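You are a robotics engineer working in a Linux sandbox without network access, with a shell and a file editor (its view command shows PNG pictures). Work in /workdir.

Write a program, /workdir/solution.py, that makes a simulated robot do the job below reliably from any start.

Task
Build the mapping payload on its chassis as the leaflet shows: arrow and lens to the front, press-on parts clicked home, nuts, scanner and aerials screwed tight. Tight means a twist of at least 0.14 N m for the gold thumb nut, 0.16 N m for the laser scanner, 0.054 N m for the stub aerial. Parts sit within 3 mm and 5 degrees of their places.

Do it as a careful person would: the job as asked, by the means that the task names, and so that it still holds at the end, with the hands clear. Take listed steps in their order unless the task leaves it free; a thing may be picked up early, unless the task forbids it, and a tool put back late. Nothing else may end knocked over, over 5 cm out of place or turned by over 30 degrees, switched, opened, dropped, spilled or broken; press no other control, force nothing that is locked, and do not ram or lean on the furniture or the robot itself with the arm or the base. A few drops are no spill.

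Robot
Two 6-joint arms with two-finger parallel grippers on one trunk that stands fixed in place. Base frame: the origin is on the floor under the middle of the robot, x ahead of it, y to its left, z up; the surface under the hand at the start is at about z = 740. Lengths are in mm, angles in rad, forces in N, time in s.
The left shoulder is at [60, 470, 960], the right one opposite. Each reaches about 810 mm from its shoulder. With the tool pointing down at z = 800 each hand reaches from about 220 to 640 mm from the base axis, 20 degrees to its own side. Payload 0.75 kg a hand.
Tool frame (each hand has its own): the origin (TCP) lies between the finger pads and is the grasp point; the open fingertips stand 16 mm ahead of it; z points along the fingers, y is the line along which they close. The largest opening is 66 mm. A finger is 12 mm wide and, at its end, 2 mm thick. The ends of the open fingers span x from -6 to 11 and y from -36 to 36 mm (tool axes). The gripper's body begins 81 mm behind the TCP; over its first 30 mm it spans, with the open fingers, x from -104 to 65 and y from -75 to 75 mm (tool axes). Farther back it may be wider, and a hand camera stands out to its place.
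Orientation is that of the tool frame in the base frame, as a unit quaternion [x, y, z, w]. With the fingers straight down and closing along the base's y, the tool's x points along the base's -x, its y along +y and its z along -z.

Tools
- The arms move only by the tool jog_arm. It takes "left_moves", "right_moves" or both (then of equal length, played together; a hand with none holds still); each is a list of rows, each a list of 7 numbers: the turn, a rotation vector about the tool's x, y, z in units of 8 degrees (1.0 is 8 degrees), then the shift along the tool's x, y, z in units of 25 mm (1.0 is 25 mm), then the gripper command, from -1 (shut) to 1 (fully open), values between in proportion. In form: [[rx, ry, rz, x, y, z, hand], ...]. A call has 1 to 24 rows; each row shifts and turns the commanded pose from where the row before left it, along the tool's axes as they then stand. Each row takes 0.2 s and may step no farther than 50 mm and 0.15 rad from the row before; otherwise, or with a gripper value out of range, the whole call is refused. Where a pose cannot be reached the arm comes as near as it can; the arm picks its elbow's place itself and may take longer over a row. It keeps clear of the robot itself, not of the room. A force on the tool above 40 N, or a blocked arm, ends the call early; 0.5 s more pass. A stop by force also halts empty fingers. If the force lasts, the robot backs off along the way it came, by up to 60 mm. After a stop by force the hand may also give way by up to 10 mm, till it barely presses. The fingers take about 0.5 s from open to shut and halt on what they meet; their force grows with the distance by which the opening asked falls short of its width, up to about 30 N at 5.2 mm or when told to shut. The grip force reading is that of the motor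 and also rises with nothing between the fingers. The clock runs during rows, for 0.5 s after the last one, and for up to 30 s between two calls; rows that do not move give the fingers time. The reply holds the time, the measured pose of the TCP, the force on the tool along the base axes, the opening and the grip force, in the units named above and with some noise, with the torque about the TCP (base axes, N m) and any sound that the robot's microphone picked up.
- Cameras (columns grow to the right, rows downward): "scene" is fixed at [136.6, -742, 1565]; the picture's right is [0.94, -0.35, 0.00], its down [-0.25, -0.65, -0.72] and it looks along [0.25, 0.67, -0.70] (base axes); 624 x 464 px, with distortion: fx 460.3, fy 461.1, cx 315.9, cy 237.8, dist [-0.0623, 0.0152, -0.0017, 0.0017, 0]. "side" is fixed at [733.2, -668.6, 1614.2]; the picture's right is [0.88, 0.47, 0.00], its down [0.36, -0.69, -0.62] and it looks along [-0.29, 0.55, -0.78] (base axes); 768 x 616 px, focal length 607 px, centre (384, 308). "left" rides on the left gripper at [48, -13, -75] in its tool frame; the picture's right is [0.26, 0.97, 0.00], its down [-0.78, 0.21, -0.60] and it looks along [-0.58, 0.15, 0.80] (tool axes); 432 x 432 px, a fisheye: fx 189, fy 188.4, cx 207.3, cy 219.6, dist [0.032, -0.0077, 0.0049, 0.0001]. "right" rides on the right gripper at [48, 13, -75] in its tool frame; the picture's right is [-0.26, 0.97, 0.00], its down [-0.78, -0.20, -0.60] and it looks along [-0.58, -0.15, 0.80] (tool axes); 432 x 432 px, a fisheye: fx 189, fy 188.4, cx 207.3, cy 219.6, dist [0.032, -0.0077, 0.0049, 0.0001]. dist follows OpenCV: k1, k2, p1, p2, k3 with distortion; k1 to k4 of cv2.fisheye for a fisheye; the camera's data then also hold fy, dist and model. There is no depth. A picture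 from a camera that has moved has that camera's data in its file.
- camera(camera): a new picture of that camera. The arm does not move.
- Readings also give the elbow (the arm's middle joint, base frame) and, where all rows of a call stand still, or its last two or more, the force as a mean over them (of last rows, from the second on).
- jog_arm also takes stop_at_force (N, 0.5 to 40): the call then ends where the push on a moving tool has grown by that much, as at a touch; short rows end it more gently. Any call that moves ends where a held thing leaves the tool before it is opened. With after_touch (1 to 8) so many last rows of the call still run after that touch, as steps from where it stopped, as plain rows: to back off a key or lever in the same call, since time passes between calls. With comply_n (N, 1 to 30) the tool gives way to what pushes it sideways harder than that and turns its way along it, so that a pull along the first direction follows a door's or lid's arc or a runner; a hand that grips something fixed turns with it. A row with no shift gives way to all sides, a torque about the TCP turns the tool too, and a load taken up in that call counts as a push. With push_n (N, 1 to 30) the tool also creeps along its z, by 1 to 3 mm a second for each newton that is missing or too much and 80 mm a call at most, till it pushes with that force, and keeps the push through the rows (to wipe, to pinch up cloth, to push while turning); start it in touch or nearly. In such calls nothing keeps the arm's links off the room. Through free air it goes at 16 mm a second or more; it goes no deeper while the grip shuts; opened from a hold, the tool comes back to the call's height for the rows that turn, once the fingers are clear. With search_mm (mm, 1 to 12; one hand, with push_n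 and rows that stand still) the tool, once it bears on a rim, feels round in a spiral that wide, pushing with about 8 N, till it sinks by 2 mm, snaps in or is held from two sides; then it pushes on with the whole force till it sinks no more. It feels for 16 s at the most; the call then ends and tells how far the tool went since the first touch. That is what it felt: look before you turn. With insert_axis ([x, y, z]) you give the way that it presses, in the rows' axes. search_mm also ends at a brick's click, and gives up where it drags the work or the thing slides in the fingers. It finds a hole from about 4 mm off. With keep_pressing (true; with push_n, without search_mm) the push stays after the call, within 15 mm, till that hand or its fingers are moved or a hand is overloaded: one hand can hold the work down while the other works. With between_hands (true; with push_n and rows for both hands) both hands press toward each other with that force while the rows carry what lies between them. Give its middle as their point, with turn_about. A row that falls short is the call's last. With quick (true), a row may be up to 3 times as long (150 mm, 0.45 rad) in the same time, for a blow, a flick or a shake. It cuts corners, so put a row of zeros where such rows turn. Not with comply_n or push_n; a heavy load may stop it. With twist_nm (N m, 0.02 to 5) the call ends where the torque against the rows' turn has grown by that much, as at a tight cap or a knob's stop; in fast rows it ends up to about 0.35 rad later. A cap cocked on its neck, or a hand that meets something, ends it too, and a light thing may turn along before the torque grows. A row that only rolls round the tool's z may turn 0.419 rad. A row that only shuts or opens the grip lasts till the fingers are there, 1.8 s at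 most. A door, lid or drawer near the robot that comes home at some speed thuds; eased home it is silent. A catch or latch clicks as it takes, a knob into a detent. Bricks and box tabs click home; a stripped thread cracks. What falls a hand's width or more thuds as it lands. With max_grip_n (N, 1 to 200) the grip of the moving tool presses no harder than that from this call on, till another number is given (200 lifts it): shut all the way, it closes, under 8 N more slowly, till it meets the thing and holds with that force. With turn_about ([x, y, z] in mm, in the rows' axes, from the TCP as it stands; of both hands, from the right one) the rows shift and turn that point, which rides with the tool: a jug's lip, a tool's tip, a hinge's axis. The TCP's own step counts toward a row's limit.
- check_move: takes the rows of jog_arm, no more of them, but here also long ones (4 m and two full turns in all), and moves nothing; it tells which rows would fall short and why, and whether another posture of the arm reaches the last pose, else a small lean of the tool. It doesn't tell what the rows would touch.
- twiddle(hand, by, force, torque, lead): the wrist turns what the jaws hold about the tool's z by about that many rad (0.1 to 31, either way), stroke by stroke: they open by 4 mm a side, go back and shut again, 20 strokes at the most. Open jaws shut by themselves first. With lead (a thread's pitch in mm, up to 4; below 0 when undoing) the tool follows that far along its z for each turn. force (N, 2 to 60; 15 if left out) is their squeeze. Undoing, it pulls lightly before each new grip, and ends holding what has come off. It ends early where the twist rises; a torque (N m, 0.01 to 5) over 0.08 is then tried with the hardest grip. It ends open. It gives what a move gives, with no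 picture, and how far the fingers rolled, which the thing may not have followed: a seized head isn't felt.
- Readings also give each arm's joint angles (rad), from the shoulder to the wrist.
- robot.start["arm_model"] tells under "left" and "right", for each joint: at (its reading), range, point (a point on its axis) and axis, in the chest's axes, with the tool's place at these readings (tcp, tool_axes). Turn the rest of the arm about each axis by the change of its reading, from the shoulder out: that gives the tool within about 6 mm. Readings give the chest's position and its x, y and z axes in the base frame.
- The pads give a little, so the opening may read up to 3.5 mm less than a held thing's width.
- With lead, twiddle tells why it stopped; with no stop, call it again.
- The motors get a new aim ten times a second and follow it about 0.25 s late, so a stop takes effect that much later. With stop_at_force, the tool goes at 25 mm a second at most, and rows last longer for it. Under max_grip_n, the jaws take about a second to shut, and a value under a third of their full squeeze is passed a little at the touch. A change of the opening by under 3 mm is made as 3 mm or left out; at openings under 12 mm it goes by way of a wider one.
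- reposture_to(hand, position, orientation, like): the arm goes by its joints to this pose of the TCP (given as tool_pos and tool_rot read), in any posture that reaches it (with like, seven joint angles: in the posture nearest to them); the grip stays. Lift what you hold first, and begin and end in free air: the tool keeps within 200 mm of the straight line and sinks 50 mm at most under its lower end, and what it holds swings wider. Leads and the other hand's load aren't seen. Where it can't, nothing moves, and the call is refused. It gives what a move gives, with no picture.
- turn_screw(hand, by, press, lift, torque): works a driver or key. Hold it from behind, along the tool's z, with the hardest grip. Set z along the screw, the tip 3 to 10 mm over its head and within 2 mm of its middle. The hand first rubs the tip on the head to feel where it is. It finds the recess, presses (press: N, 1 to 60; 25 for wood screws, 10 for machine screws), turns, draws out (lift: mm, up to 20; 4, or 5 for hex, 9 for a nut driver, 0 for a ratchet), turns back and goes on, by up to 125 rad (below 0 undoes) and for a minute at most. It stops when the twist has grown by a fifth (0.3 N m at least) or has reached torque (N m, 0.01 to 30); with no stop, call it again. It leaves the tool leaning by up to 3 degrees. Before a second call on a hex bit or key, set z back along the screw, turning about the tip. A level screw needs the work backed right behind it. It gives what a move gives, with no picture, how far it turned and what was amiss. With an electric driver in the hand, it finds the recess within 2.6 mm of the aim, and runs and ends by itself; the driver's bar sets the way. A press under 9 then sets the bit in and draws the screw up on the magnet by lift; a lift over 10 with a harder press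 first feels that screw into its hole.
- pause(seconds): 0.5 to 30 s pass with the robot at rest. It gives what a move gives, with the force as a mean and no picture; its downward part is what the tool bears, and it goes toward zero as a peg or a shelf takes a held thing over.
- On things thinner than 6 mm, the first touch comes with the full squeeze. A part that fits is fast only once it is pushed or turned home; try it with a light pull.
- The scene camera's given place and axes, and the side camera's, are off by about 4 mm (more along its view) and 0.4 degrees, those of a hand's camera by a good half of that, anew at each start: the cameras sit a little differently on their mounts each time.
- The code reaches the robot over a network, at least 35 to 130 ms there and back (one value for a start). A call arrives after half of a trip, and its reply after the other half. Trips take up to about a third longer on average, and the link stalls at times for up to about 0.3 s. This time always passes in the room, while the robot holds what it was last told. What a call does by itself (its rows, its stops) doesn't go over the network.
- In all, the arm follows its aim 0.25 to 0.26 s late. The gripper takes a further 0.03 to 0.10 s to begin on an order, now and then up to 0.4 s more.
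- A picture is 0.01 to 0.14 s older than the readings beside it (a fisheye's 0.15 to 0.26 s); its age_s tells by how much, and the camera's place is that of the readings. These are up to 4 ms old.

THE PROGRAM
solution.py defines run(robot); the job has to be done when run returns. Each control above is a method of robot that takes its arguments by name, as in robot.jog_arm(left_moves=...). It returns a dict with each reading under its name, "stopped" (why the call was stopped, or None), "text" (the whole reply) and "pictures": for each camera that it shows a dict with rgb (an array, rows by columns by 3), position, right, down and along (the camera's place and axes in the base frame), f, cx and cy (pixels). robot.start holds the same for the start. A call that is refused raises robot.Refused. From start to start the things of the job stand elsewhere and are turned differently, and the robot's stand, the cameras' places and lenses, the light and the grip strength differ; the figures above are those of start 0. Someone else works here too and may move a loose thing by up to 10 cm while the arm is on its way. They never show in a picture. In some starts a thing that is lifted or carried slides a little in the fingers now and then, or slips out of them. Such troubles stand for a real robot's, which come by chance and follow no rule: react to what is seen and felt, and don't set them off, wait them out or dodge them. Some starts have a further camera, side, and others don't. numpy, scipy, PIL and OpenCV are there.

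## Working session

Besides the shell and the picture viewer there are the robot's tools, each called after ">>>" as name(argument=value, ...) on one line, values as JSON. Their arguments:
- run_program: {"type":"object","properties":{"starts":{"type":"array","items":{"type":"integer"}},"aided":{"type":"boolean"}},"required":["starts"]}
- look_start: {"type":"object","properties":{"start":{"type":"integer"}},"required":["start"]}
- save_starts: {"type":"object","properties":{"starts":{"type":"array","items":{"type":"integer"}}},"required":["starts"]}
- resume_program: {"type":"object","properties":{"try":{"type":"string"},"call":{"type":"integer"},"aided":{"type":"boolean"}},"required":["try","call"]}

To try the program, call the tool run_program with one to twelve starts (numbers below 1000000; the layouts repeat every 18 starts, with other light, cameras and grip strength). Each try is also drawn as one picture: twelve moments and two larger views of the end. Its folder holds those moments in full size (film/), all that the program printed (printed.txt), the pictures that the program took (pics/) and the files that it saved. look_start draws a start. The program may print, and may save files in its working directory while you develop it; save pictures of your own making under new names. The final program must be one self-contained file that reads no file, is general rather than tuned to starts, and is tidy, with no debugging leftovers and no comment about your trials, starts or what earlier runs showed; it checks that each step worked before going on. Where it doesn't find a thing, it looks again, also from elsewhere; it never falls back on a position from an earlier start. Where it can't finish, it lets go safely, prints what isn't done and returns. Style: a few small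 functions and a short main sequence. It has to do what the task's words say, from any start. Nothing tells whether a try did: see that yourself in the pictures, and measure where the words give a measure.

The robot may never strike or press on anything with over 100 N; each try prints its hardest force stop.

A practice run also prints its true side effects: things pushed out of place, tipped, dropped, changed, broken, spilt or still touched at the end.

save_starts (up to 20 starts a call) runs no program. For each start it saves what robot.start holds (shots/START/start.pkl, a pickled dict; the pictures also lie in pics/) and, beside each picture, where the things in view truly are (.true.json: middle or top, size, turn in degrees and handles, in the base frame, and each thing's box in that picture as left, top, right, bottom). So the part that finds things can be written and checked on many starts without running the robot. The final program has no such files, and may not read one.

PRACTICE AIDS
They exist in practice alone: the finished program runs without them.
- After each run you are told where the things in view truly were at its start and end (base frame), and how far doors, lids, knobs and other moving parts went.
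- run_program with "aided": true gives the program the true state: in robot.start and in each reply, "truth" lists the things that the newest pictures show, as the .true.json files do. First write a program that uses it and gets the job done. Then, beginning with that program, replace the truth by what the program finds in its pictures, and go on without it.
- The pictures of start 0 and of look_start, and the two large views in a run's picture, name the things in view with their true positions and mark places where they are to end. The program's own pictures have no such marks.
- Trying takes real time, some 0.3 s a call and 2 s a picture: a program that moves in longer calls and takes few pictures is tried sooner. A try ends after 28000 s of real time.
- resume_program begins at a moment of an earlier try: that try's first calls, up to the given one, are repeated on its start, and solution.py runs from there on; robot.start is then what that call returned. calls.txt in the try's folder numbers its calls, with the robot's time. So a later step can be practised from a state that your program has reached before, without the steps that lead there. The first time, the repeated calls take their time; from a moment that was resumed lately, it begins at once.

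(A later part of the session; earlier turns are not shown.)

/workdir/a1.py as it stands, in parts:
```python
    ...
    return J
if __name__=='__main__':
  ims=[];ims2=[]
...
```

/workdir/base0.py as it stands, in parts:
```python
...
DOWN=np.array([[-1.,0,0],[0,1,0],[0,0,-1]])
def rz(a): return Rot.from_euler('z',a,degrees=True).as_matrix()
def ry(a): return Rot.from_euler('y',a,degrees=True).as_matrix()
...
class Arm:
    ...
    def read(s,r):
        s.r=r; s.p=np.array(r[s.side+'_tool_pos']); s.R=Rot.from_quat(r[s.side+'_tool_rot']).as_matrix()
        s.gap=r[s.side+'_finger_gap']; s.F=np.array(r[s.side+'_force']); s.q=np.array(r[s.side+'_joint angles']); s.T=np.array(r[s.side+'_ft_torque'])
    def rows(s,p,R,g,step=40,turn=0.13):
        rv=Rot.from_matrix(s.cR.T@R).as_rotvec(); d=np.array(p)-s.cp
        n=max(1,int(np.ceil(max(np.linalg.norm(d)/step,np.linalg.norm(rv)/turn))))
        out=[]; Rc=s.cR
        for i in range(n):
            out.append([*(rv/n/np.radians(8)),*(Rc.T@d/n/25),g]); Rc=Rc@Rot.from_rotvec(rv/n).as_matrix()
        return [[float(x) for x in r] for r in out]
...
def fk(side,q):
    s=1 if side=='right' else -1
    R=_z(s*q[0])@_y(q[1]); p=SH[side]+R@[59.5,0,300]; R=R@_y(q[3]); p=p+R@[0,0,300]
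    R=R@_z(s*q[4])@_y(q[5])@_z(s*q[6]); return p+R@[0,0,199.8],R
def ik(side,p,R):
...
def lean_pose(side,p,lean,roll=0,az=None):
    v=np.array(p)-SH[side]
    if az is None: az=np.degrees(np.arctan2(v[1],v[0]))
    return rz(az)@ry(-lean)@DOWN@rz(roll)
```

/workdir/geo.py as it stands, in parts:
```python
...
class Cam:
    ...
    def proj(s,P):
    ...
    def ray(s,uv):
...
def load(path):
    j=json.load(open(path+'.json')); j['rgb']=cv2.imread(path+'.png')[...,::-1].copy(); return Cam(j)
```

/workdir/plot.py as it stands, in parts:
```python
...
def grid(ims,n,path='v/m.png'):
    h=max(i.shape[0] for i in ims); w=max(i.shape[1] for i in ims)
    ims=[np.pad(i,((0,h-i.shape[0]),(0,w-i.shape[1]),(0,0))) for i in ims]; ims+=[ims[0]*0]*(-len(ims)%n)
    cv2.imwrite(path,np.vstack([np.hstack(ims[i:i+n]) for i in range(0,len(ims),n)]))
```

View /workdir/v/m.png

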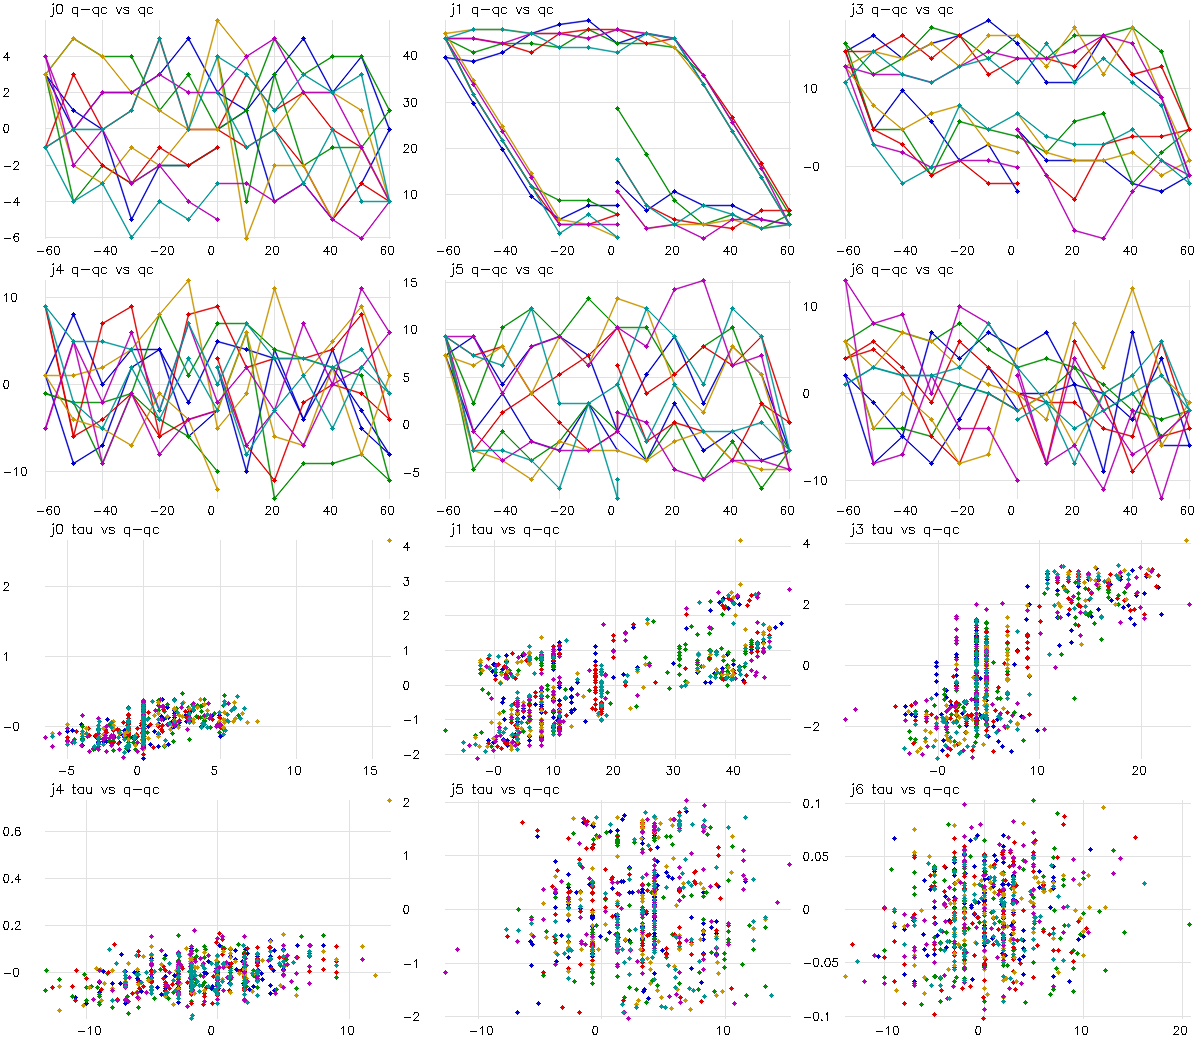

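```bash
cd /workdir; cat > a2.py <<'E'
from base0 import *
np.set_printoptions(precision=1)
log=pickle.load(open(f'runs/005_start5/log.pkl','rb'))
side='right';k=1
q0=log[0][0][k]; J=[0,1,3,4,5,6]
for i,l in enumerate(log):
    if not (i<22 or 50<=i<62 or i>113): continue
    r=l[3]; q=np.array(r[side+'_joint angles']); p=np.array(r[side+'_tool_pos']); R=Rot.from_quat(r[side+'_tool_rot']).as_matrix()
    print(i,((l[0][k]-q0)*1e3)[J].round().astype(int),((q-q0)*1e3)[J].round().astype(int),'fk-p',fk(side,q)[0]-p,'p-pc',p-fk(side,l[0][k])[0],r[side+'_mean force'])
E
python3 a2.py
```

```text
0 [0 0 0 0 0 0] [ 4 39 -2 -3  6  5] fk-p [-0.1 -0.1  0.5] p-pc [ -3.4  -0.7 -20.2] [6.47, 6.26, -0.96]
1 [10  0  0 10  0  0] [ 6 39  4 16 -1 -9] fk-p [-0.3  0.1 -0.1] p-pc [ -1.7  -3.6 -21.1] [5.71, 4.65, -2.49]
2 [20  0  0 20  0  0] [23 39  4  7  1 10] fk-p [-0.6 -0.  -0.4] p-pc [ -2.5  -2.9 -20.9] [5.96, 4.97, -1.51]
3 [30  0  0 30  0  0] [28 39  4 21 -1  7] fk-p [ 0.4 -0.4 -0.2] p-pc [ -1.7  -3.8 -21. ] [5.32, 4.67, -1.62]
4 [40  0  0 40  0  0] [39 38  4 31 -1  3] fk-p [0.  0.1 0.3] p-pc [ -1.6  -3.8 -21. ] [6.03, 4.89, -1.68]
5 [50  0  0 50  0  0] [49 38  4 42 -1  0] fk-p [0.1 0.1 0.1] p-pc [ -1.8  -3.8 -20.8] [6.81, 5.77, -1.46]
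6 [60  0  0 60  0  0] [61 38  5 49 -1  9] fk-p [-0.1  0.1 -0.3] p-pc [ -2.2  -3.6 -20.8] [5.62, 5.06, -1.34]
7 [50  0  0 50  0  0] [54 38  5 51  1  0] fk-p [ 0.3 -0.5 -0.6] p-pc [ -5.   -1.  -20.5] [2.34, 2.75, -3.07]
8 [40  0  0 40  0  0] [44 36  5 42  1 -2] fk-p [0.2 0.  0.1] p-pc [ -4.9  -1.3 -20.2] [3.09, 3.29, -2.21]
9 [30  0  0 30  0  0] [33 36  5 33  1 -3] fk-p [ 0.2 -0.   0.1] p-pc [ -4.6  -1.5 -20.2] [2.21, 2.75, -2.45]
10 [20  0  0 20  0  0] [25 36  5 24  1 -2] fk-p [-0.3  0.3 -0.4] p-pc [ -5.   -1.  -19.7] [1.01, 1.04, -3.3]
11 [10  0  0 10  0  0] [11 34  5 17  1 -3] fk-p [-0.1  0.4  0.4] p-pc [ -3.9  -2.1 -19.5] [2.7, 3.06, -1.73]
12 [0 0 0 0 0 0] [ 0 34  5  7  1 -7] fk-p [0.1 0.1 0.3] p-pc [ -3.8  -2.2 -19.4] [3.75, 3.5, -1.62]
13 [-10   0   0 -10   0   0] [-7 34  5 -9  8 -2] fk-p [-0.1 -0.4 -0.3] p-pc [ -5.1  -1.8 -19.3] [-0.96, -0.6, -3.09]
14 [-20   0   0 -20   0   0] [-19  32   5 -12   8  -3] fk-p [ 0.  -0.4  0.4] p-pc [ -5.   -1.9 -19. ] [1.24, 2.03, -2.23]
15 [-30   0   0 -30   0   0] [-26  32   5 -31   1   2] fk-p [-0.4  0.1 -0. ] p-pc [ -3.9  -1.1 -18. ] [3.03, 2.64, -1.13]
16 [-40   0   0 -40   0   0] [-36  32   5 -42   1   2] fk-p [0. 0. 0.] p-pc [ -4.2  -1.1 -18.1] [1.29, 1.26, -2.89]
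17 [-50   0   0 -50   0   0] [-45  31   5 -52   3   0] fk-p [-0.5  0.2  0.2] p-pc [ -4.3  -1.  -17.9] [0.44, 0.19, -2.23]
18 [-60   0   0 -60   0   0] [-57  31   5 -61   3  -3] fk-p [-0.1 -0.3 -0.4] p-pc [ -4.1  -1.2 -17.3] [-0.16, 0.13, -2.32]
19 [-50   0   0 -50   0   0] [-54  31   4 -52   3  -3] fk-p [ 0.4 -0.4 -0.1] p-pc [ -2.1  -3.9 -17.2] [1.01, 0.64, -1.97]
20 [-40   0   0 -40   0   0] [-42  31   4 -49   4   5] fk-p [ 0.2 -0.3 -0.1] p-pc [ -2.   -3.9 -17.3] [0.61, -0.2, -2.56]
21 [-30   0   0 -30   0   0] [-33  31   4 -31   4   2] fk-p [-0.4  0.2 -0.6] p-pc [ -1.7  -4.1 -16.8] [1.61, 0.74, -2.07]
50 [0 0 0 0 0 0] [ 0  6  4  0 -1 -2] fk-p [0.  0.1 0.1] p-pc [-1.1 -1.  -4.3] [-3.17, -2.83, 0.84]
51 [ 0  0 10  0  0 10] [ 0  6 12 -2 -1 10] fk-p [0.1 0.1 0.6] p-pc [-0.6 -0.8 -4.1] [1.63, 1.02, 2.78]
52 [ 0  0 20  0  0 20] [ 0  6 26 -2 -1 23] fk-p [ 0.1 -0.   0.6] p-pc [-1.6 -1.6 -5.4] [1.24, 1.06, 2.04]
53 [ 0  0 30  0  0 30] [ 0  8 37  2 -1 28] fk-p [-0.5 -0.4 -1.1] p-pc [-1.7 -1.1 -5.1] [0.5, 0.45, 1.68]
54 [ 0  0 40  0  0 40] [ 0  8 38 -3 -1 40] fk-p [ 0.4 -0.   0. ] p-pc [ 0.1 -0.1 -3.1] [1.7, 1.08, 1.97]
55 [ 0  0 50  0  0 50] [ 0  8 52  0 -1 45] fk-p [ 0.3 -0.3  0. ] p-pc [-1.1 -0.4 -4.4] [1.23, 1.43, 2.45]
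56 [ 0  0 60  0  0 60] [ 0  8 65 -2 -1 58] fk-p [-0.1 -0.4 -0.1] p-pc [-1.4 -1.2 -5.3] [1.93, 1.62, 2.09]
57 [ 0  0 50  0  0 50] [ 0  8 65  2 -1 47] fk-p [-0.1 -0.3 -0.1] p-pc [-4.2 -3.1 -8.6] [-3.86, -3.04, -0.42]
58 [ 0  0 40  0  0 40] [ 0  8 58  2  1 38] fk-p [-0.3 -0.3  0.3] p-pc [ -5.   -4.  -10.2] [-5.28, -4.23, 0.06]
59 [ 0  0 30  0  0 30] [ 0  8 47  2  1 31] fk-p [ 0.  -0.1  0.1] p-pc [-5.  -3.9 -9.8] [-5.01, -3.95, -0.66]
60 [ 0  0 20  0  0 20] [ 0  8 37  0  1 23] fk-p [ 0.3 -0.2  0.3] p-pc [ -5.1  -4.  -10. ] [-5.08, -4.17, -0.74]
61 [ 0  0 10  0  0 10] [ 0  8 24  0  1 14] fk-p [ 0.2 -0.1  0.5] p-pc [-4.1 -3.3 -9.3] [-5.22, -4.97, -0.57]
114 [-17 -33  51 -10 -14  13] [-12   6  51  -9  -6   9] fk-p [0.1 0.2 0.2] p-pc [ -5.   -0.7 -20.3] [4.53, 4.81, -3.37]
115 [-17 -33  51 -10 -14  13] [-14   4  52  -9  -4   9] fk-p [ 0.4 -0.6  0.3] p-pc [ -5.   -1.  -19.8] [4.31, 4.28, -3.31]
116 [-17 -33  51 -10 -14  13] [-14   3  52  -9  -4   9] fk-p [ 0.2 -0.1  0.2] p-pc [ -4.8  -1.4 -19.2] [3.77, 3.99, -3.12]
117 [-17 -33  51 -10 -14  13] [-14   3  52  -9  -4   9] fk-p [ 0.2  0.1 -0.3] p-pc [ -4.8  -1.6 -18.7] [3.53, 3.5, -2.99]
```

```bash
cd /workdir
python3 - <<'E'
import cv2,numpy as np,json
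for s in range(18):
    o=[]
    for c in ('left','right'):
        im=cv2.imread(f'shots/{s}/pics/000_{c}.png'); g=cv2.cvtColor(im,cv2.COLOR_BGR2GRAY).astype(np.float32)
        a=np.hypot(*np.gradient(cv2.GaussianBlur(g,(0,0),.5))); b=np.hypot(*np.gradient(cv2.GaussianBlur(g,(0,0),2)))
        m=np.zeros_like(g,bool); m[150:330,50:380]=1; m&=b>np.percentile(b[m],97)
        j=json.load(open(f'shots/{s}/pics/000_{c}.json'))
        o.append(f"{c} sharp {np.percentile(a[m],90)/np.percentile(b[m],90):.2f} mean {g[100:330,100:330].mean():.0f} f {j['f']} {j['fy']} c {j['cx']},{j['cy']}")
    print(s,*o)
E
```

```text
0 left sharp 1.71 mean 142 f 189.0 188.4 c 207.3,219.6 right sharp 2.20 mean 154 f 189.0 188.4 c 207.3,219.6
1 left sharp 2.19 mean 158 f 189.0 188.4 c 207.3,219.6 right sharp 1.81 mean 161 f 189.0 188.4 c 207.3,219.6
2 left sharp 2.24 mean 121 f 189.0 188.4 c 207.3,219.6 right sharp 1.95 mean 119 f 189.0 188.4 c 207.3,219.6
3 left sharp 2.40 mean 135 f 189.0 188.4 c 207.3,219.6 right sharp 1.91 mean 134 f 189.0 188.4 c 207.3,219.6
4 left sharp 2.03 mean 159 f 189.0 188.4 c 207.3,219.6 right sharp 1.84 mean 144 f 189.0 188.4 c 207.3,219.6
5 left sharp 1.78 mean 133 f 189.0 188.4 c 207.3,219.6 right sharp 2.21 mean 111 f 189.0 188.4 c 207.3,219.6
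6 left sharp 1.84 mean 140 f 189.0 188.4 c 207.3,219.6 right sharp 2.62 mean 165 f 189.0 188.4 c 207.3,219.6
7 left sharp 2.51 mean 159 f 189.0 188.4 c 207.3,219.6 right sharp 2.03 mean 141 f 189.0 188.4 c 207.3,219.6
8 left sharp 1.92 mean 126 f 189.0 188.4 c 207.3,219.6 right sharp 2.34 mean 133 f 189.0 188.4 c 207.3,219.6
9 left sharp 2.47 mean 147 f 189.0 188.4 c 207.3,219.6 right sharp 2.04 mean 205 f 189.0 188.4 c 207.3,219.6
10 left sharp 2.26 mean 174 f 189.0 188.4 c 207.3,219.6 right sharp 2.39 mean 170 f 189.0 188.4 c 207.3,219.6
11 left sharp 1.97 mean 134 f 189.0 188.4 c 207.3,219.6 right sharp 2.40 mean 147 f 189.0 188.4 c 207.3,219.6
12 left sharp 1.82 mean 153 f 189.0 188.4 c 207.3,219.6 right sharp 2.15 mean 168 f 189.0 188.4 c 207.3,219.6
13 left sharp 1.98 mean 120 f 189.0 188.4 c 207.3,219.6 right sharp 1.83 mean 131 f 189.0 188.4 c 207.3,219.6
14 left sharp 1.84 mean 131 f 189.0 188.4 c 207.3,219.6 right sharp 2.48 mean 148 f 189.0 188.4 c 207.3,219.6
15 left sharp 1.77 mean 94 f 189.0 188.4 c 207.3,219.6 right sharp 2.00 mean 126 f 189.0 188.4 c 207.3,219.6
16 left sharp 2.04 mean 124 f 189.0 188.4 c 207.3,219.6 right sharp 2.15 mean 149 f 189.0 188.4 c 207.3,219.6
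17 left sharp 2.49 mean 125 f 189.0 188.4 c 207.3,219.6 right sharp 2.44 mean 139 f 189.0 188.4 c 207.3,219.6
```

```bash
cd /workdir; cat >> base0.py <<'E'
LO=np.array([-3.05,-1.81,-1,.035,-3.05,-1.83,-3.05]); HI=np.array([3.05,1.22,1,3.1,3.05,2.19,3.05])
def okq(q): return q is not None and (q>LO+.05).all() and (q<HI-.05).all() and q[3]>.45
def jmove(a,q,g=None,still=2):
    g=a.g if g is None else g
    if not hasattr(a,'qc'): a.qc=a.q.copy(); a.cp,a.cR=fk(a.side,a.qc)
    n=1
    while True:
        ps=[fk(a.side,a.qc+(q-a.qc)*i/n) for i in range(n+1)]
        if all(np.linalg.norm(x[0]-y[0])<42 and Rot.from_matrix(x[1].T@y[1]).magnitude()<.135 for x,y in zip(ps,ps[1:])) and np.abs(q-a.qc).max()/n<.15: break
        n+=1
    rr=[]
    for p,R in ps[1:]: rr+=a.rows(p,R,g,1e9,1e9); a.cp,a.cR=p,R
    rr+=[[0,0,0,0,0,0,g]]*still
    for i in range(0,len(rr),24):
        r=a.robot.jog_arm(**{a.side+'_moves':rr[i:i+24]}); a.read(r)
        if r['stopped']: print('STOP',r['stopped'])
    a.qc=q.copy(); a.g=g
    return r
E
cat base0.py > solution.py; cat >> solution.py <<'E'
def run(robot):
    A={s:Arm(robot,s) for s in ('left','right')}
    th=robot.start['truth']; th=th['things'] if isinstance(th,dict) else th
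    ae=[t for t in th if 'aerial' in t['name']][0]['centre']; C=np.array([ae[0]-18,ae[1]+301,766.])
    items=[(t['name'],np.array(t['centre']),t['foot_top_z'][1]) for t in th]
    items+=[('chassis',C+[0,y,0],810) for y in (-90,-30,30,90)]+[('chassisL',C+[0,-1,0],810),('chassisR',C+[0,1,0],810)]
    log=[]
    for side,sg in (('left',1),('right',-1)):
        p=np.array([250,sg*400,1000.]); jmove(A[side],ik(side,p,lean_pose(side,p,10)))
    for side,sg in (('left',1),('right',-1)):
        a=A[side]
        for name,c,top in sorted(items,key=lambda t:t[1][1]):
            if (c[1]-C[1])*sg<0 and not(name.startswith('chassis') and abs(c[1]-C[1])<40): continue
            az0=np.degrees(np.arctan2(c[1]-sg*470,c[0]-60)); first=True
            for lean,daz,roll in [(0,0,-80),(0,0,0),(0,0,80),(40,45,0),(45,0,0),(40,-45,0)]:
                for dl in (0,10,20,30):
                    R=rz(az0+daz)@ry(-lean-dl)@DOWN@rz(roll); p=c-R@np.array([25,0,45.])
                    pts=np.array([[0,36,16],[0,-36,16],[-104,75,-81],[-104,-75,-81],[65,0,-81],[65,75,-81],[65,-75,-81]])@R.T+p
                    p[2]+=max(0,max(top+22,800 if lean else 790)-pts[:,2].min()); q=ik(side,p,R)
                    if okq(q) and lean+dl<56 and pts[:,0].max()<C[0]+240: break
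                else: continue
                qu=ik(side,p-R[:,2]*50+[0,0,50],R)
                if not okq(qu): qu=ik(side,p-R[:,2]*90+[0,0,30],R)
                if first or True: jmove(a,qu,still=0)
                jmove(a,q+[0,-.02,0,0,0,0,0],still=2); r=robot.camera(camera=side); first=False
                log.append(dict(name=name,c=c,side=side,pic=r['pictures'][side],r={k:v for k,v in r.items() if k not in('pictures','text','truth')}))
                jmove(a,qu,still=0)
        p=np.array([250,sg*400,1000.]); jmove(a,ik(side,p,lean_pose(side,p,10)))
    pickle.dump((log,th),open('log.pkl','wb')); print(len(log))
E
```

```text
(no output)
```

>>> run_program(starts=[17,6,10], aided=true)

```text
start 17: the program crashed; ended at 94 s after 66 calls; force stops 0; side effects: none; picture: runs/006_start17/film.png
truly, at the start (base frame, mm): sensor deck middle [659.0, 197.0, 783.0], turned 93.0 degrees; red heat sink middle [455.0, 186.0, 749.0], turned 11.0 degrees; orange motion sensor middle [552.0, 118.0, 750.0], turned 12.0 degrees; blue bridge middle [632.0, -198.0, 767.0], turned -175.0 degrees; blue damper middle [550.0, 316.0, 748.0], turned -168.0 degrees; blue damper middle [349.0, 130.0, 748.0], turned -61.0 degrees; blue damper middle [387.0, 256.0, 748.0], turned 95.0 degrees; blue damper middle [424.0, 47.0, 748.0], turned 16.0 degrees; computer board middle [550.0, 189.0, 748.0], turned -61.0 degrees; small fan middle [519.0, 368.0, 746.0], turned 110.0 degrees; white camera middle [432.0, -508.0, 751.0], turned -140.0 degrees; gold thumb nut middle [395.0, -285.0, 746.0], turned -109.0 degrees; gold thumb nut middle [503.0, -292.0, 746.0], turned 99.0 degrees; laser scanner middle [413.0, -378.0, 766.0], turned -93.0 degrees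; red data drive middle [669.0, -417.0, 746.0], turned -164.0 degrees; stub aerial middle [572.0, -351.0, 787.0], turned -90.0 degrees
truly, at the end (base frame, mm): sensor deck middle [659.0, 197.0, 783.0], turned 93.0 degrees; red heat sink middle [455.0, 186.0, 749.0], turned 11.0 degrees; orange motion sensor middle [552.0, 118.0, 750.0], turned 12.0 degrees; blue bridge middle [632.0, -198.0, 767.0], turned -175.0 degrees; blue damper middle [550.0, 316.0, 748.0], turned -168.0 degrees; blue damper middle [349.0, 130.0, 748.0], turned -61.0 degrees; blue damper middle [387.0, 256.0, 748.0], turned 95.0 degrees; blue damper middle [424.0, 47.0, 748.0], turned 16.0 degrees; computer board middle [550.0, 189.0, 748.0], turned -61.0 degrees; small fan middle [519.0, 368.0, 746.0], turned 110.0 degrees; white camera middle [432.0, -508.0, 751.0], turned -140.0 degrees; gold thumb nut middle [395.0, -285.0, 746.0], turned -109.0 degrees; gold thumb nut middle [503.0, -292.0, 746.0], turned 99.0 degrees; laser scanner middle [413.0, -378.0, 766.0], turned -93.0 degrees; red data drive middle [669.0, -417.0, 746.0], turned -164.0 degrees; stub aerial middle [572.0, -351.0, 787.0], turned -90.0 degrees
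Traceback (most recent call last):
  File "solution.py", line 98, in run
    if first or True: jmove(a,qu,still=0)
                      ~~~~~^^^^^^^^^^^^^^
  File "solution.py", line 64, in jmove
    ps=[fk(a.side,a.qc+(q-a.qc)*i/n) for i in range(n+1)]
                        ~^~~~~
TypeError: unsupported operand type(s) for -: 'NoneType' and 'float'

start 6: the program crashed; ended at 84 s after 54 calls; force stops 0; side effects: none; picture: runs/006_start6/film.png
truly, at the start (base frame, mm): sensor deck middle [616.0, 322.0, 771.0], turned 89.0 degrees; red heat sink middle [341.0, 262.0, 749.0], turned 42.0 degrees; orange motion sensor middle [434.0, 271.0, 750.0], turned 25.0 degrees; blue bridge middle [615.0, -339.0, 767.0], turned 81.0 degrees; blue damper middle [307.0, 114.0, 748.0], turned 92.0 degrees; blue damper middle [428.0, 405.0, 748.0], turned 98.0 degrees; blue damper middle [565.0, 84.0, 748.0], turned 10.0 degrees; blue damper middle [609.0, 41.0, 748.0], turned -172.0 degrees; computer board middle [308.0, -38.0, 748.0], turned 19.0 degrees; small fan middle [228.0, 120.0, 746.0], turned -96.0 degrees; white camera middle [513.0, -322.0, 751.0], turned -97.0 degrees; gold thumb nut middle [421.0, -224.0, 746.0], turned 168.0 degrees; gold thumb nut middle [324.0, -261.0, 746.0], turned -121.0 degrees; laser scanner middle [317.0, -329.0, 766.0], turned -58.0 degrees; red data drive middle [238.0, -430.0, 746.0], turned -52.0 degrees; stub aerial middle [472.0, -301.0, 787.0], turned -90.0 degrees
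truly, at the end (base frame, mm): sensor deck middle [616.0, 322.0, 771.0], turned 89.0 degrees; red heat sink middle [341.0, 262.0, 749.0], turned 42.0 degrees; orange motion sensor middle [434.0, 271.0, 750.0], turned 25.0 degrees; blue bridge middle [615.0, -339.0, 767.0], turned 81.0 degrees; blue damper middle [307.0, 114.0, 748.0], turned 92.0 degrees; blue damper middle [428.0, 405.0, 748.0], turned 98.0 degrees; blue damper middle [565.0, 84.0, 748.0], turned 10.0 degrees; blue damper middle [609.0, 41.0, 748.0], turned -172.0 degrees; computer board middle [308.0, -38.0, 748.0], turned 19.0 degrees; small fan middle [228.0, 120.0, 746.0], turned -96.0 degrees; white camera middle [513.0, -322.0, 751.0], turned -97.0 degrees; gold thumb nut middle [421.0, -224.0, 746.0], turned 168.0 degrees; gold thumb nut middle [324.0, -261.0, 746.0], turned -121.0 degrees; laser scanner middle [317.0, -329.0, 766.0], turned -58.0 degrees; red data drive middle [238.0, -430.0, 746.0], turned -52.0 degrees; stub aerial middle [472.0, -301.0, 787.0], turned -90.0 degrees
Traceback (most recent call last):
  File "solution.py", line 98, in run
    if first or True: jmove(a,qu,still=0)
                      ~~~~~^^^^^^^^^^^^^^
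  File "solution.py", line 64, in jmove
    ps=[fk(a.side,a.qc+(q-a.qc)*i/n) for i in range(n+1)]
                        ~^~~~~
TypeError: unsupported operand type(s) for -: 'NoneType' and 'float'

start 10: the program crashed; ended at 146 s after 94 calls; force stops 0; side effects: none; picture: runs/006_start10/film.png
truly, at the start (base frame, mm): sensor deck middle [645.0, 381.0, 782.0], turned 93.0 degrees; red heat sink middle [344.0, 228.0, 749.0], turned 108.0 degrees; orange motion sensor middle [491.0, 402.0, 750.0], turned -146.0 degrees; blue bridge middle [683.0, -156.0, 767.0], turned -59.0 degrees; blue damper middle [551.0, 333.0, 748.0], turned 153.0 degrees; blue damper middle [551.0, 471.0, 748.0], turned 80.0 degrees; blue damper middle [333.0, 453.0, 748.0], turned 86.0 degrees; blue damper middle [470.0, 173.0, 748.0], turned 168.0 degrees; computer board middle [407.0, -51.0, 748.0], turned 79.0 degrees; small fan middle [666.0, 98.0, 746.0], turned 88.0 degrees; white camera middle [431.0, -264.0, 751.0], turned -32.0 degrees; gold thumb nut middle [507.0, -311.0, 746.0], turned -62.0 degrees; gold thumb nut middle [399.0, -315.0, 746.0], turned -65.0 degrees; laser scanner middle [388.0, -442.0, 766.0], turned -121.0 degrees; red data drive middle [456.0, -197.0, 746.0], turned 62.0 degrees; stub aerial middle [572.0, -301.0, 787.0], turned -90.0 degrees
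truly, at the end (base frame, mm): sensor deck middle [645.0, 381.0, 782.0], turned 93.0 degrees; red heat sink middle [344.0, 228.0, 749.0], turned 108.0 degrees; orange motion sensor middle [491.0, 402.0, 750.0], turned -146.0 degrees; blue bridge middle [683.0, -156.0, 767.0], turned -59.0 degrees; blue damper middle [551.0, 333.0, 748.0], turned 153.0 degrees; blue damper middle [551.0, 471.0, 748.0], turned 80.0 degrees; blue damper middle [333.0, 453.0, 748.0], turned 86.0 degrees; blue damper middle [470.0, 173.0, 748.0], turned 168.0 degrees; computer board middle [407.0, -51.0, 748.0], turned 79.0 degrees; small fan middle [666.0, 98.0, 746.0], turned 88.0 degrees; white camera middle [431.0, -264.0, 751.0], turned -32.0 degrees; gold thumb nut middle [507.0, -311.0, 746.0], turned -62.0 degrees; gold thumb nut middle [399.0, -315.0, 746.0], turned -65.0 degrees; laser scanner middle [388.0, -442.0, 766.0], turned -121.0 degrees; red data drive middle [456.0, -197.0, 746.0], turned 62.0 degrees; stub aerial middle [572.0, -301.0, 787.0], turned -90.0 degrees
Traceback (most recent call last):
  File "solution.py", line 98, in run
    if first or True: jmove(a,qu,still=0)
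                      ~~~~~^^^^^^^^^^^^^^
  File "solution.py", line 64, in jmove
    ps=[fk(a.side,a.qc+(q-a.qc)*i/n) for i in range(n+1)]
                        ~^~~~~
TypeError: unsupported operand type(s) for -: 'NoneType' and 'float'
```

```bash
cd /workdir; python3 - <<'E'
s=open('solution.py').read()
s=s.replace("if not okq(qu): qu=ik(side,p-R[:,2]*90+[0,0,30],R)","if not okq(qu): qu=q+[0,-.2,0,.1,0,.1,0]")
open('solution.py','w').write(s)
E
```

```text
(no output)
```

>>> run_program(starts=[17,10], aided=true)

```text
start 17: the program ran to its end; ended at 828 s after 524 calls; force stops 0; side effects: none; picture: runs/007_start17/film.png
truly, at the start (base frame, mm): sensor deck middle [659.0, 197.0, 783.0], turned 93.0 degrees; red heat sink middle [455.0, 186.0, 749.0], turned 11.0 degrees; orange motion sensor middle [552.0, 118.0, 750.0], turned 12.0 degrees; blue bridge middle [632.0, -198.0, 767.0], turned -175.0 degrees; blue damper middle [550.0, 316.0, 748.0], turned -168.0 degrees; blue damper middle [349.0, 130.0, 748.0], turned -61.0 degrees; blue damper middle [387.0, 256.0, 748.0], turned 95.0 degrees; blue damper middle [424.0, 47.0, 748.0], turned 16.0 degrees; computer board middle [550.0, 189.0, 748.0], turned -61.0 degrees; small fan middle [519.0, 368.0, 746.0], turned 110.0 degrees; white camera middle [432.0, -508.0, 751.0], turned -140.0 degrees; gold thumb nut middle [395.0, -285.0, 746.0], turned -109.0 degrees; gold thumb nut middle [503.0, -292.0, 746.0], turned 99.0 degrees; laser scanner middle [413.0, -378.0, 766.0], turned -93.0 degrees; red data drive middle [669.0, -417.0, 746.0], turned -164.0 degrees; stub aerial middle [572.0, -351.0, 787.0], turned -90.0 degrees
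truly, at the end (base frame, mm): sensor deck middle [659.0, 197.0, 783.0], turned 93.0 degrees; red heat sink middle [455.0, 186.0, 749.0], turned 11.0 degrees; orange motion sensor middle [552.0, 118.0, 750.0], turned 12.0 degrees; blue bridge middle [632.0, -198.0, 767.0], turned -175.0 degrees; blue damper middle [550.0, 316.0, 748.0], turned -168.0 degrees; blue damper middle [349.0, 130.0, 748.0], turned -61.0 degrees; blue damper middle [387.0, 256.0, 748.0], turned 95.0 degrees; blue damper middle [424.0, 47.0, 748.0], turned 16.0 degrees; computer board middle [550.0, 189.0, 748.0], turned -61.0 degrees; small fan middle [519.0, 368.0, 746.0], turned 110.0 degrees; white camera middle [432.0, -508.0, 751.0], turned -140.0 degrees; gold thumb nut middle [395.0, -285.0, 746.0], turned -109.0 degrees; gold thumb nut middle [503.0, -292.0, 746.0], turned 99.0 degrees; laser scanner middle [413.0, -378.0, 766.0], turned -93.0 degrees; red data drive middle [669.0, -417.0, 746.0], turned -164.0 degrees; stub aerial middle [572.0, -351.0, 787.0], turned -90.0 degrees
129

start 10: the program ran to its end; ended at 937 s after 562 calls; force stops 0; side effects: none; picture: runs/007_start10/film.png
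truly, at the start (base frame, mm): sensor deck middle [645.0, 381.0, 782.0], turned 93.0 degrees; red heat sink middle [344.0, 228.0, 749.0], turned 108.0 degrees; orange motion sensor middle [491.0, 402.0, 750.0], turned -146.0 degrees; blue bridge middle [683.0, -156.0, 767.0], turned -59.0 degrees; blue damper middle [551.0, 333.0, 748.0], turned 153.0 degrees; blue damper middle [551.0, 471.0, 748.0], turned 80.0 degrees; blue damper middle [333.0, 453.0, 748.0], turned 86.0 degrees; blue damper middle [470.0, 173.0, 748.0], turned 168.0 degrees; computer board middle [407.0, -51.0, 748.0], turned 79.0 degrees; small fan middle [666.0, 98.0, 746.0], turned 88.0 degrees; white camera middle [431.0, -264.0, 751.0], turned -32.0 degrees; gold thumb nut middle [507.0, -311.0, 746.0], turned -62.0 degrees; gold thumb nut middle [399.0, -315.0, 746.0], turned -65.0 degrees; laser scanner middle [388.0, -442.0, 766.0], turned -121.0 degrees; red data drive middle [456.0, -197.0, 746.0], turned 62.0 degrees; stub aerial middle [572.0, -301.0, 787.0], turned -90.0 degrees
truly, at the end (base frame, mm): sensor deck middle [645.0, 381.0, 782.0], turned 93.0 degrees; red heat sink middle [344.0, 228.0, 749.0], turned 108.0 degrees; orange motion sensor middle [491.0, 402.0, 750.0], turned -146.0 degrees; blue bridge middle [683.0, -156.0, 767.0], turned -59.0 degrees; blue damper middle [551.0, 333.0, 748.0], turned 153.0 degrees; blue damper middle [551.0, 471.0, 748.0], turned 80.0 degrees; blue damper middle [333.0, 453.0, 748.0], turned 86.0 degrees; blue damper middle [470.0, 173.0, 748.0], turned 168.0 degrees; computer board middle [407.0, -51.0, 748.0], turned 79.0 degrees; small fan middle [666.0, 98.0, 746.0], turned 88.0 degrees; white camera middle [431.0, -264.0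, 751.0], turned -32.0 degrees; gold thumb nut middle [507.0, -311.0, 746.0], turned -62.0 degrees; gold thumb nut middle [399.0, -315.0, 746.0], turned -65.0 degrees; laser scanner middle [388.0, -442.0, 766.0], turned -121.0 degrees; red data drive middle [456.0, -197.0, 746.0], turned 62.0 degrees; stub aerial middle [572.0, -301.0, 787.0], turned -90.0 degrees
138
```

```bash
cd /workdir; cat >> geo.py <<'E'
def virt(c,T,half,n=400,up=(0,0,1)):
    """pinhole view looking at T, half-width `half` mm"""
    z=np.array(T,float)-c.p; d=np.linalg.norm(z); z/=d; x=np.cross(z,up); 
    if np.linalg.norm(x)<.2: x=-c.R[:,0]-z*(z@-c.R[:,0])
    x/=np.linalg.norm(x); y=np.cross(z,x)
    v=Cam(dict(position=c.p,right=x,down=y,along=z,f=n/2/half*d,cx=n/2-.5,cy=n/2-.5))
    g=np.stack(np.meshgrid(np.arange(n),np.arange(n)),-1)
    uv=c.proj(c.p+100*v.ray(g)).astype(np.float32); v.rgb=cv2.remap(c.rgb,uv[...,0],uv[...,1],cv2.INTER_CUBIC); return v
def gam(im,g=.7): return (255*(im/255.)**g).astype(np.uint8)
E
cat > show1.py <<'E'
from geo import *; from plot import grid; import pickle,sys
logs=[l for s in (17,10) for l in pickle.load(open(f'runs/007_start{s}/log.pkl','rb'))[0]]
def show(specs,n=6,px=300):
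    ims=[]
    for name,half,k in specs:
        ls=[(i,l) for i,l in enumerate(logs) if name in l['name']]
        if not isinstance(k,int): ls=[(i,logs[i]) for i in k]
        else: ls=[ls[j] for j in np.linspace(0,len(ls)-1,k).astype(int)]
        for i,l in ls:
            v=virt(Cam(l['pic']),l['c'],half,px); im=gam(v.rgb)[...,::-1].copy(); cv2.putText(im,str(i),(3,14),0,.5,(0,255,255)); ims.append(im)
    grid(ims,n)
if __name__=='__main__': show(*eval(sys.argv[1]))
E
python3 show1.py "[('damper',28,6),('motion',32,6),('camera',40,6),('nut',28,6)],6"
```

```text
(no output)
```

View /workdir/v/m.png

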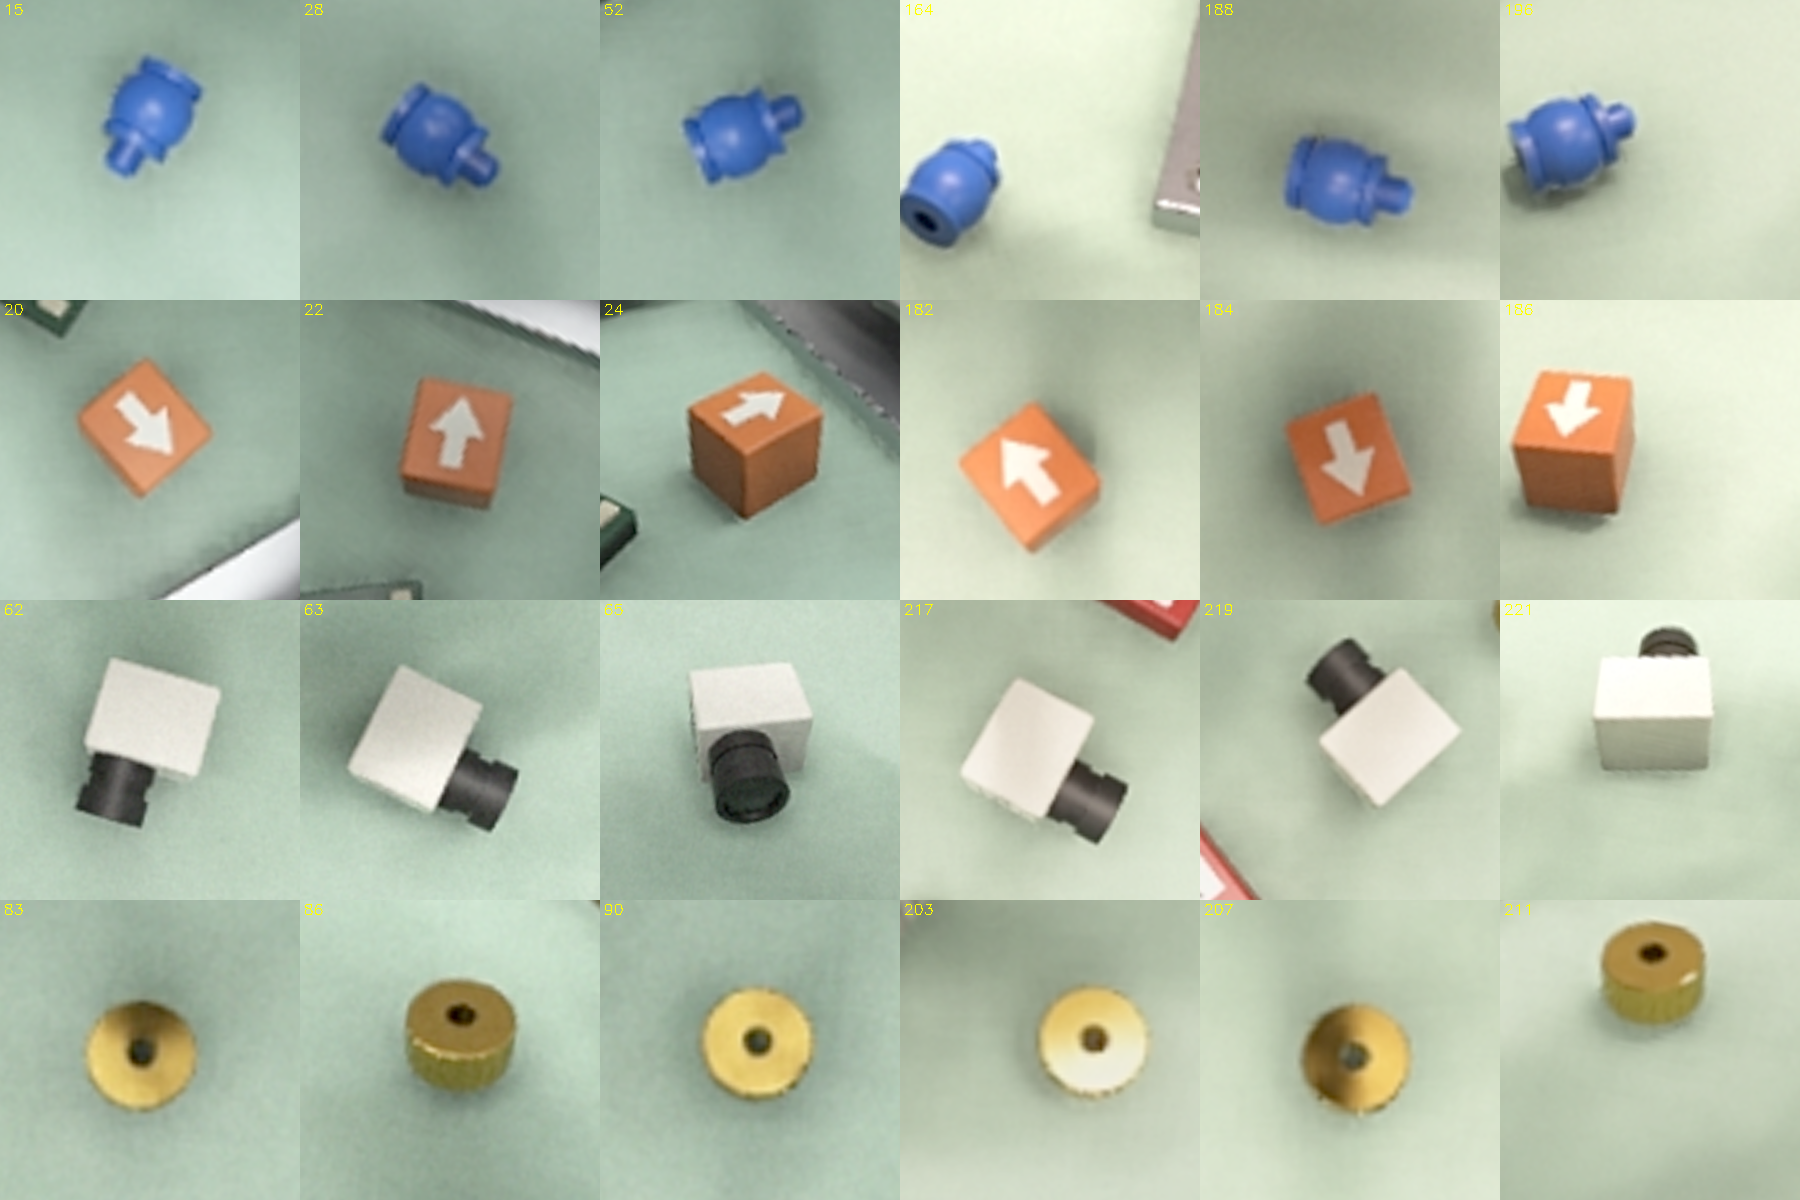

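```bash
cd /workdir; python3 show1.py "[('board',52,5),('sink',50,5),('fan',38,5),('drive',42,5)],5,360"
```

```text
(no output)
```

View /workdir/v/m.png

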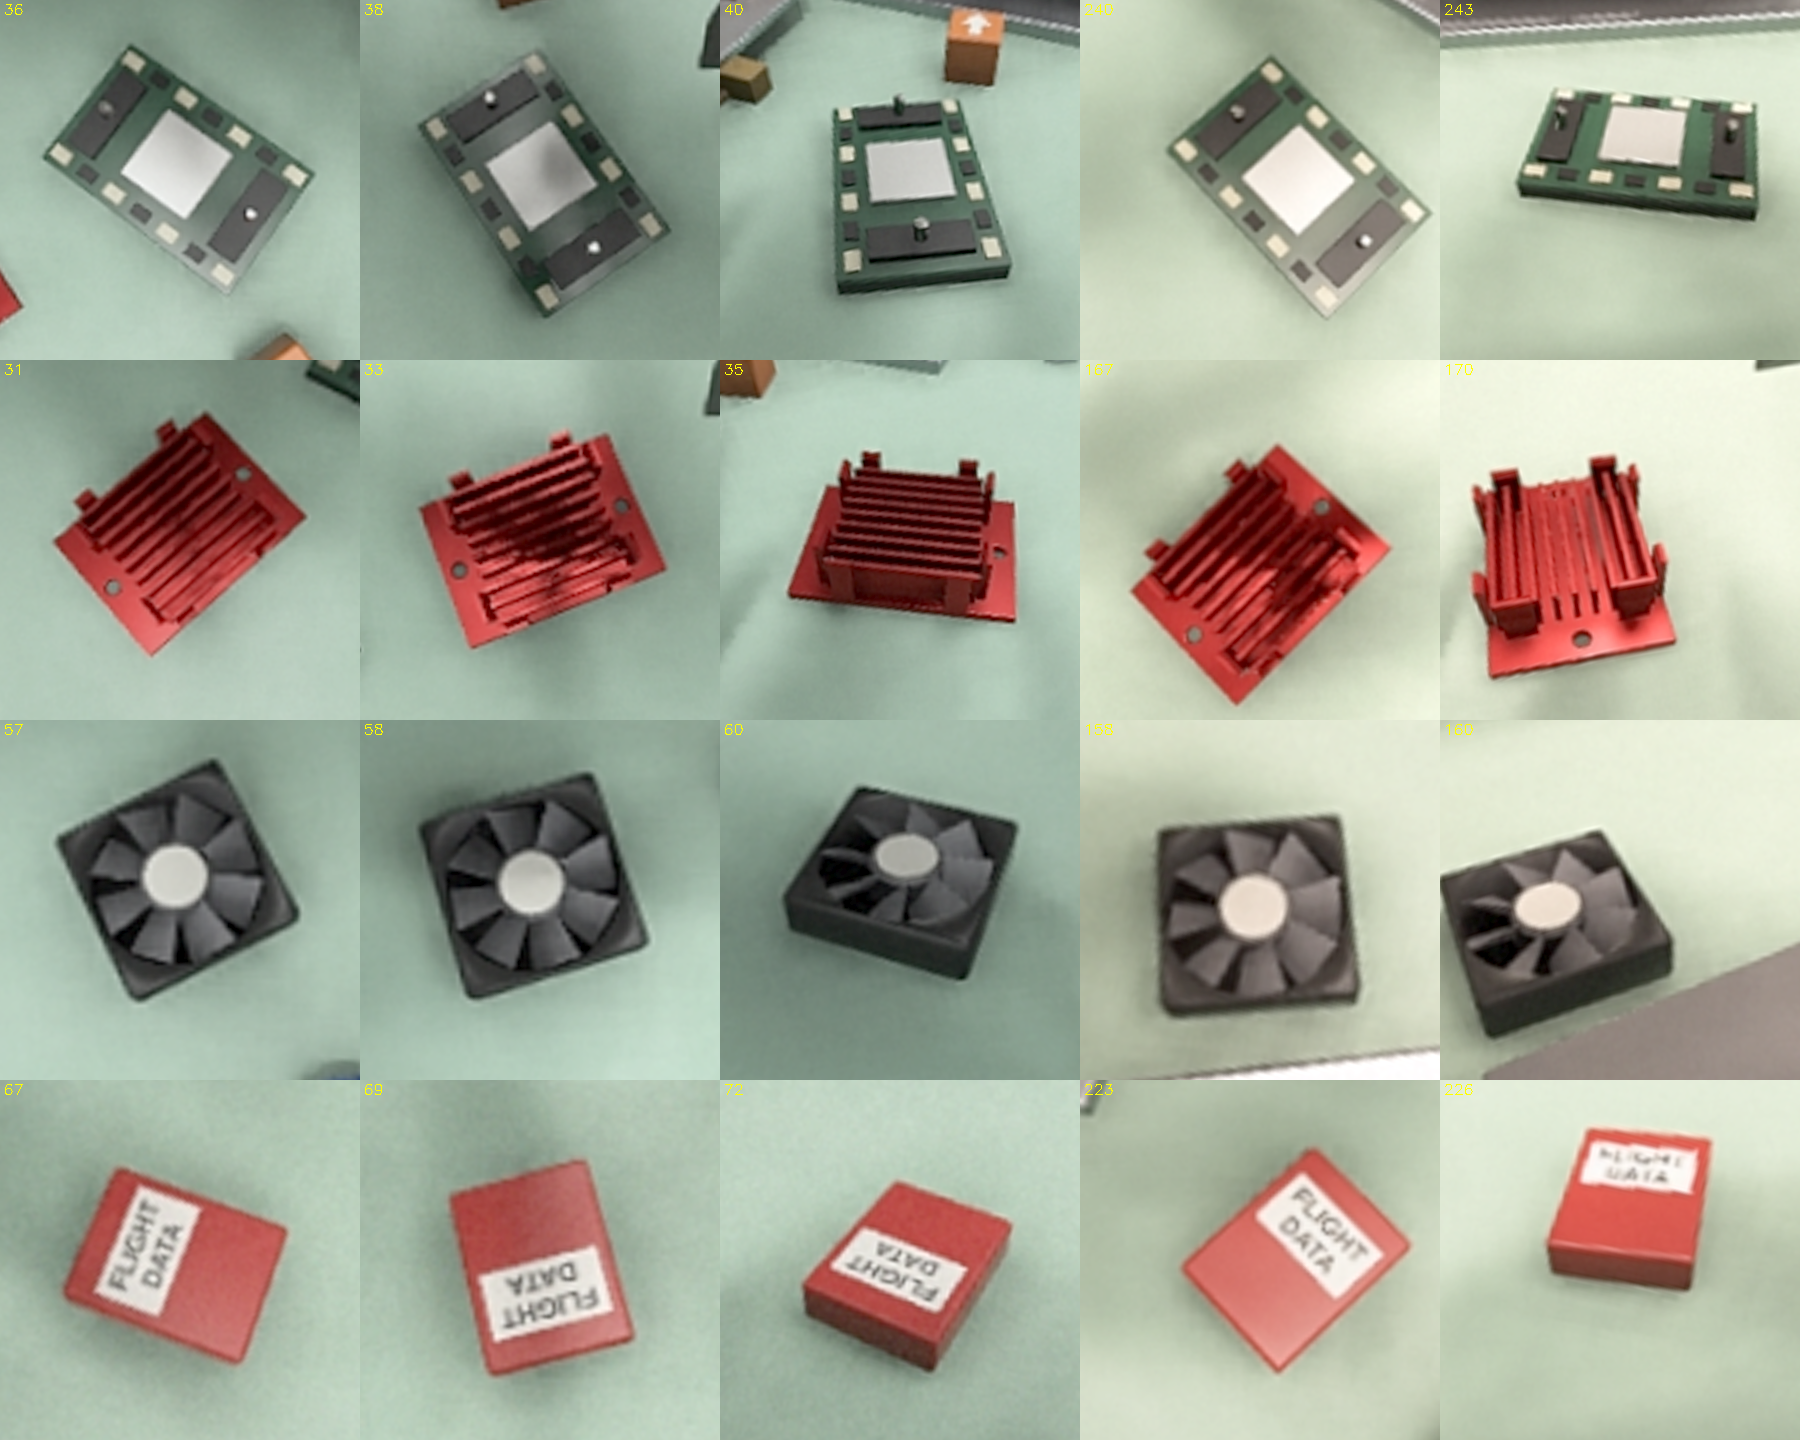

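```bash
cd /workdir; python3 show1.py "[('deck',115,4),('bridge',80,4),('scanner',52,2),('aerial',75,2)],4,450"
```

```text
(no output)
```

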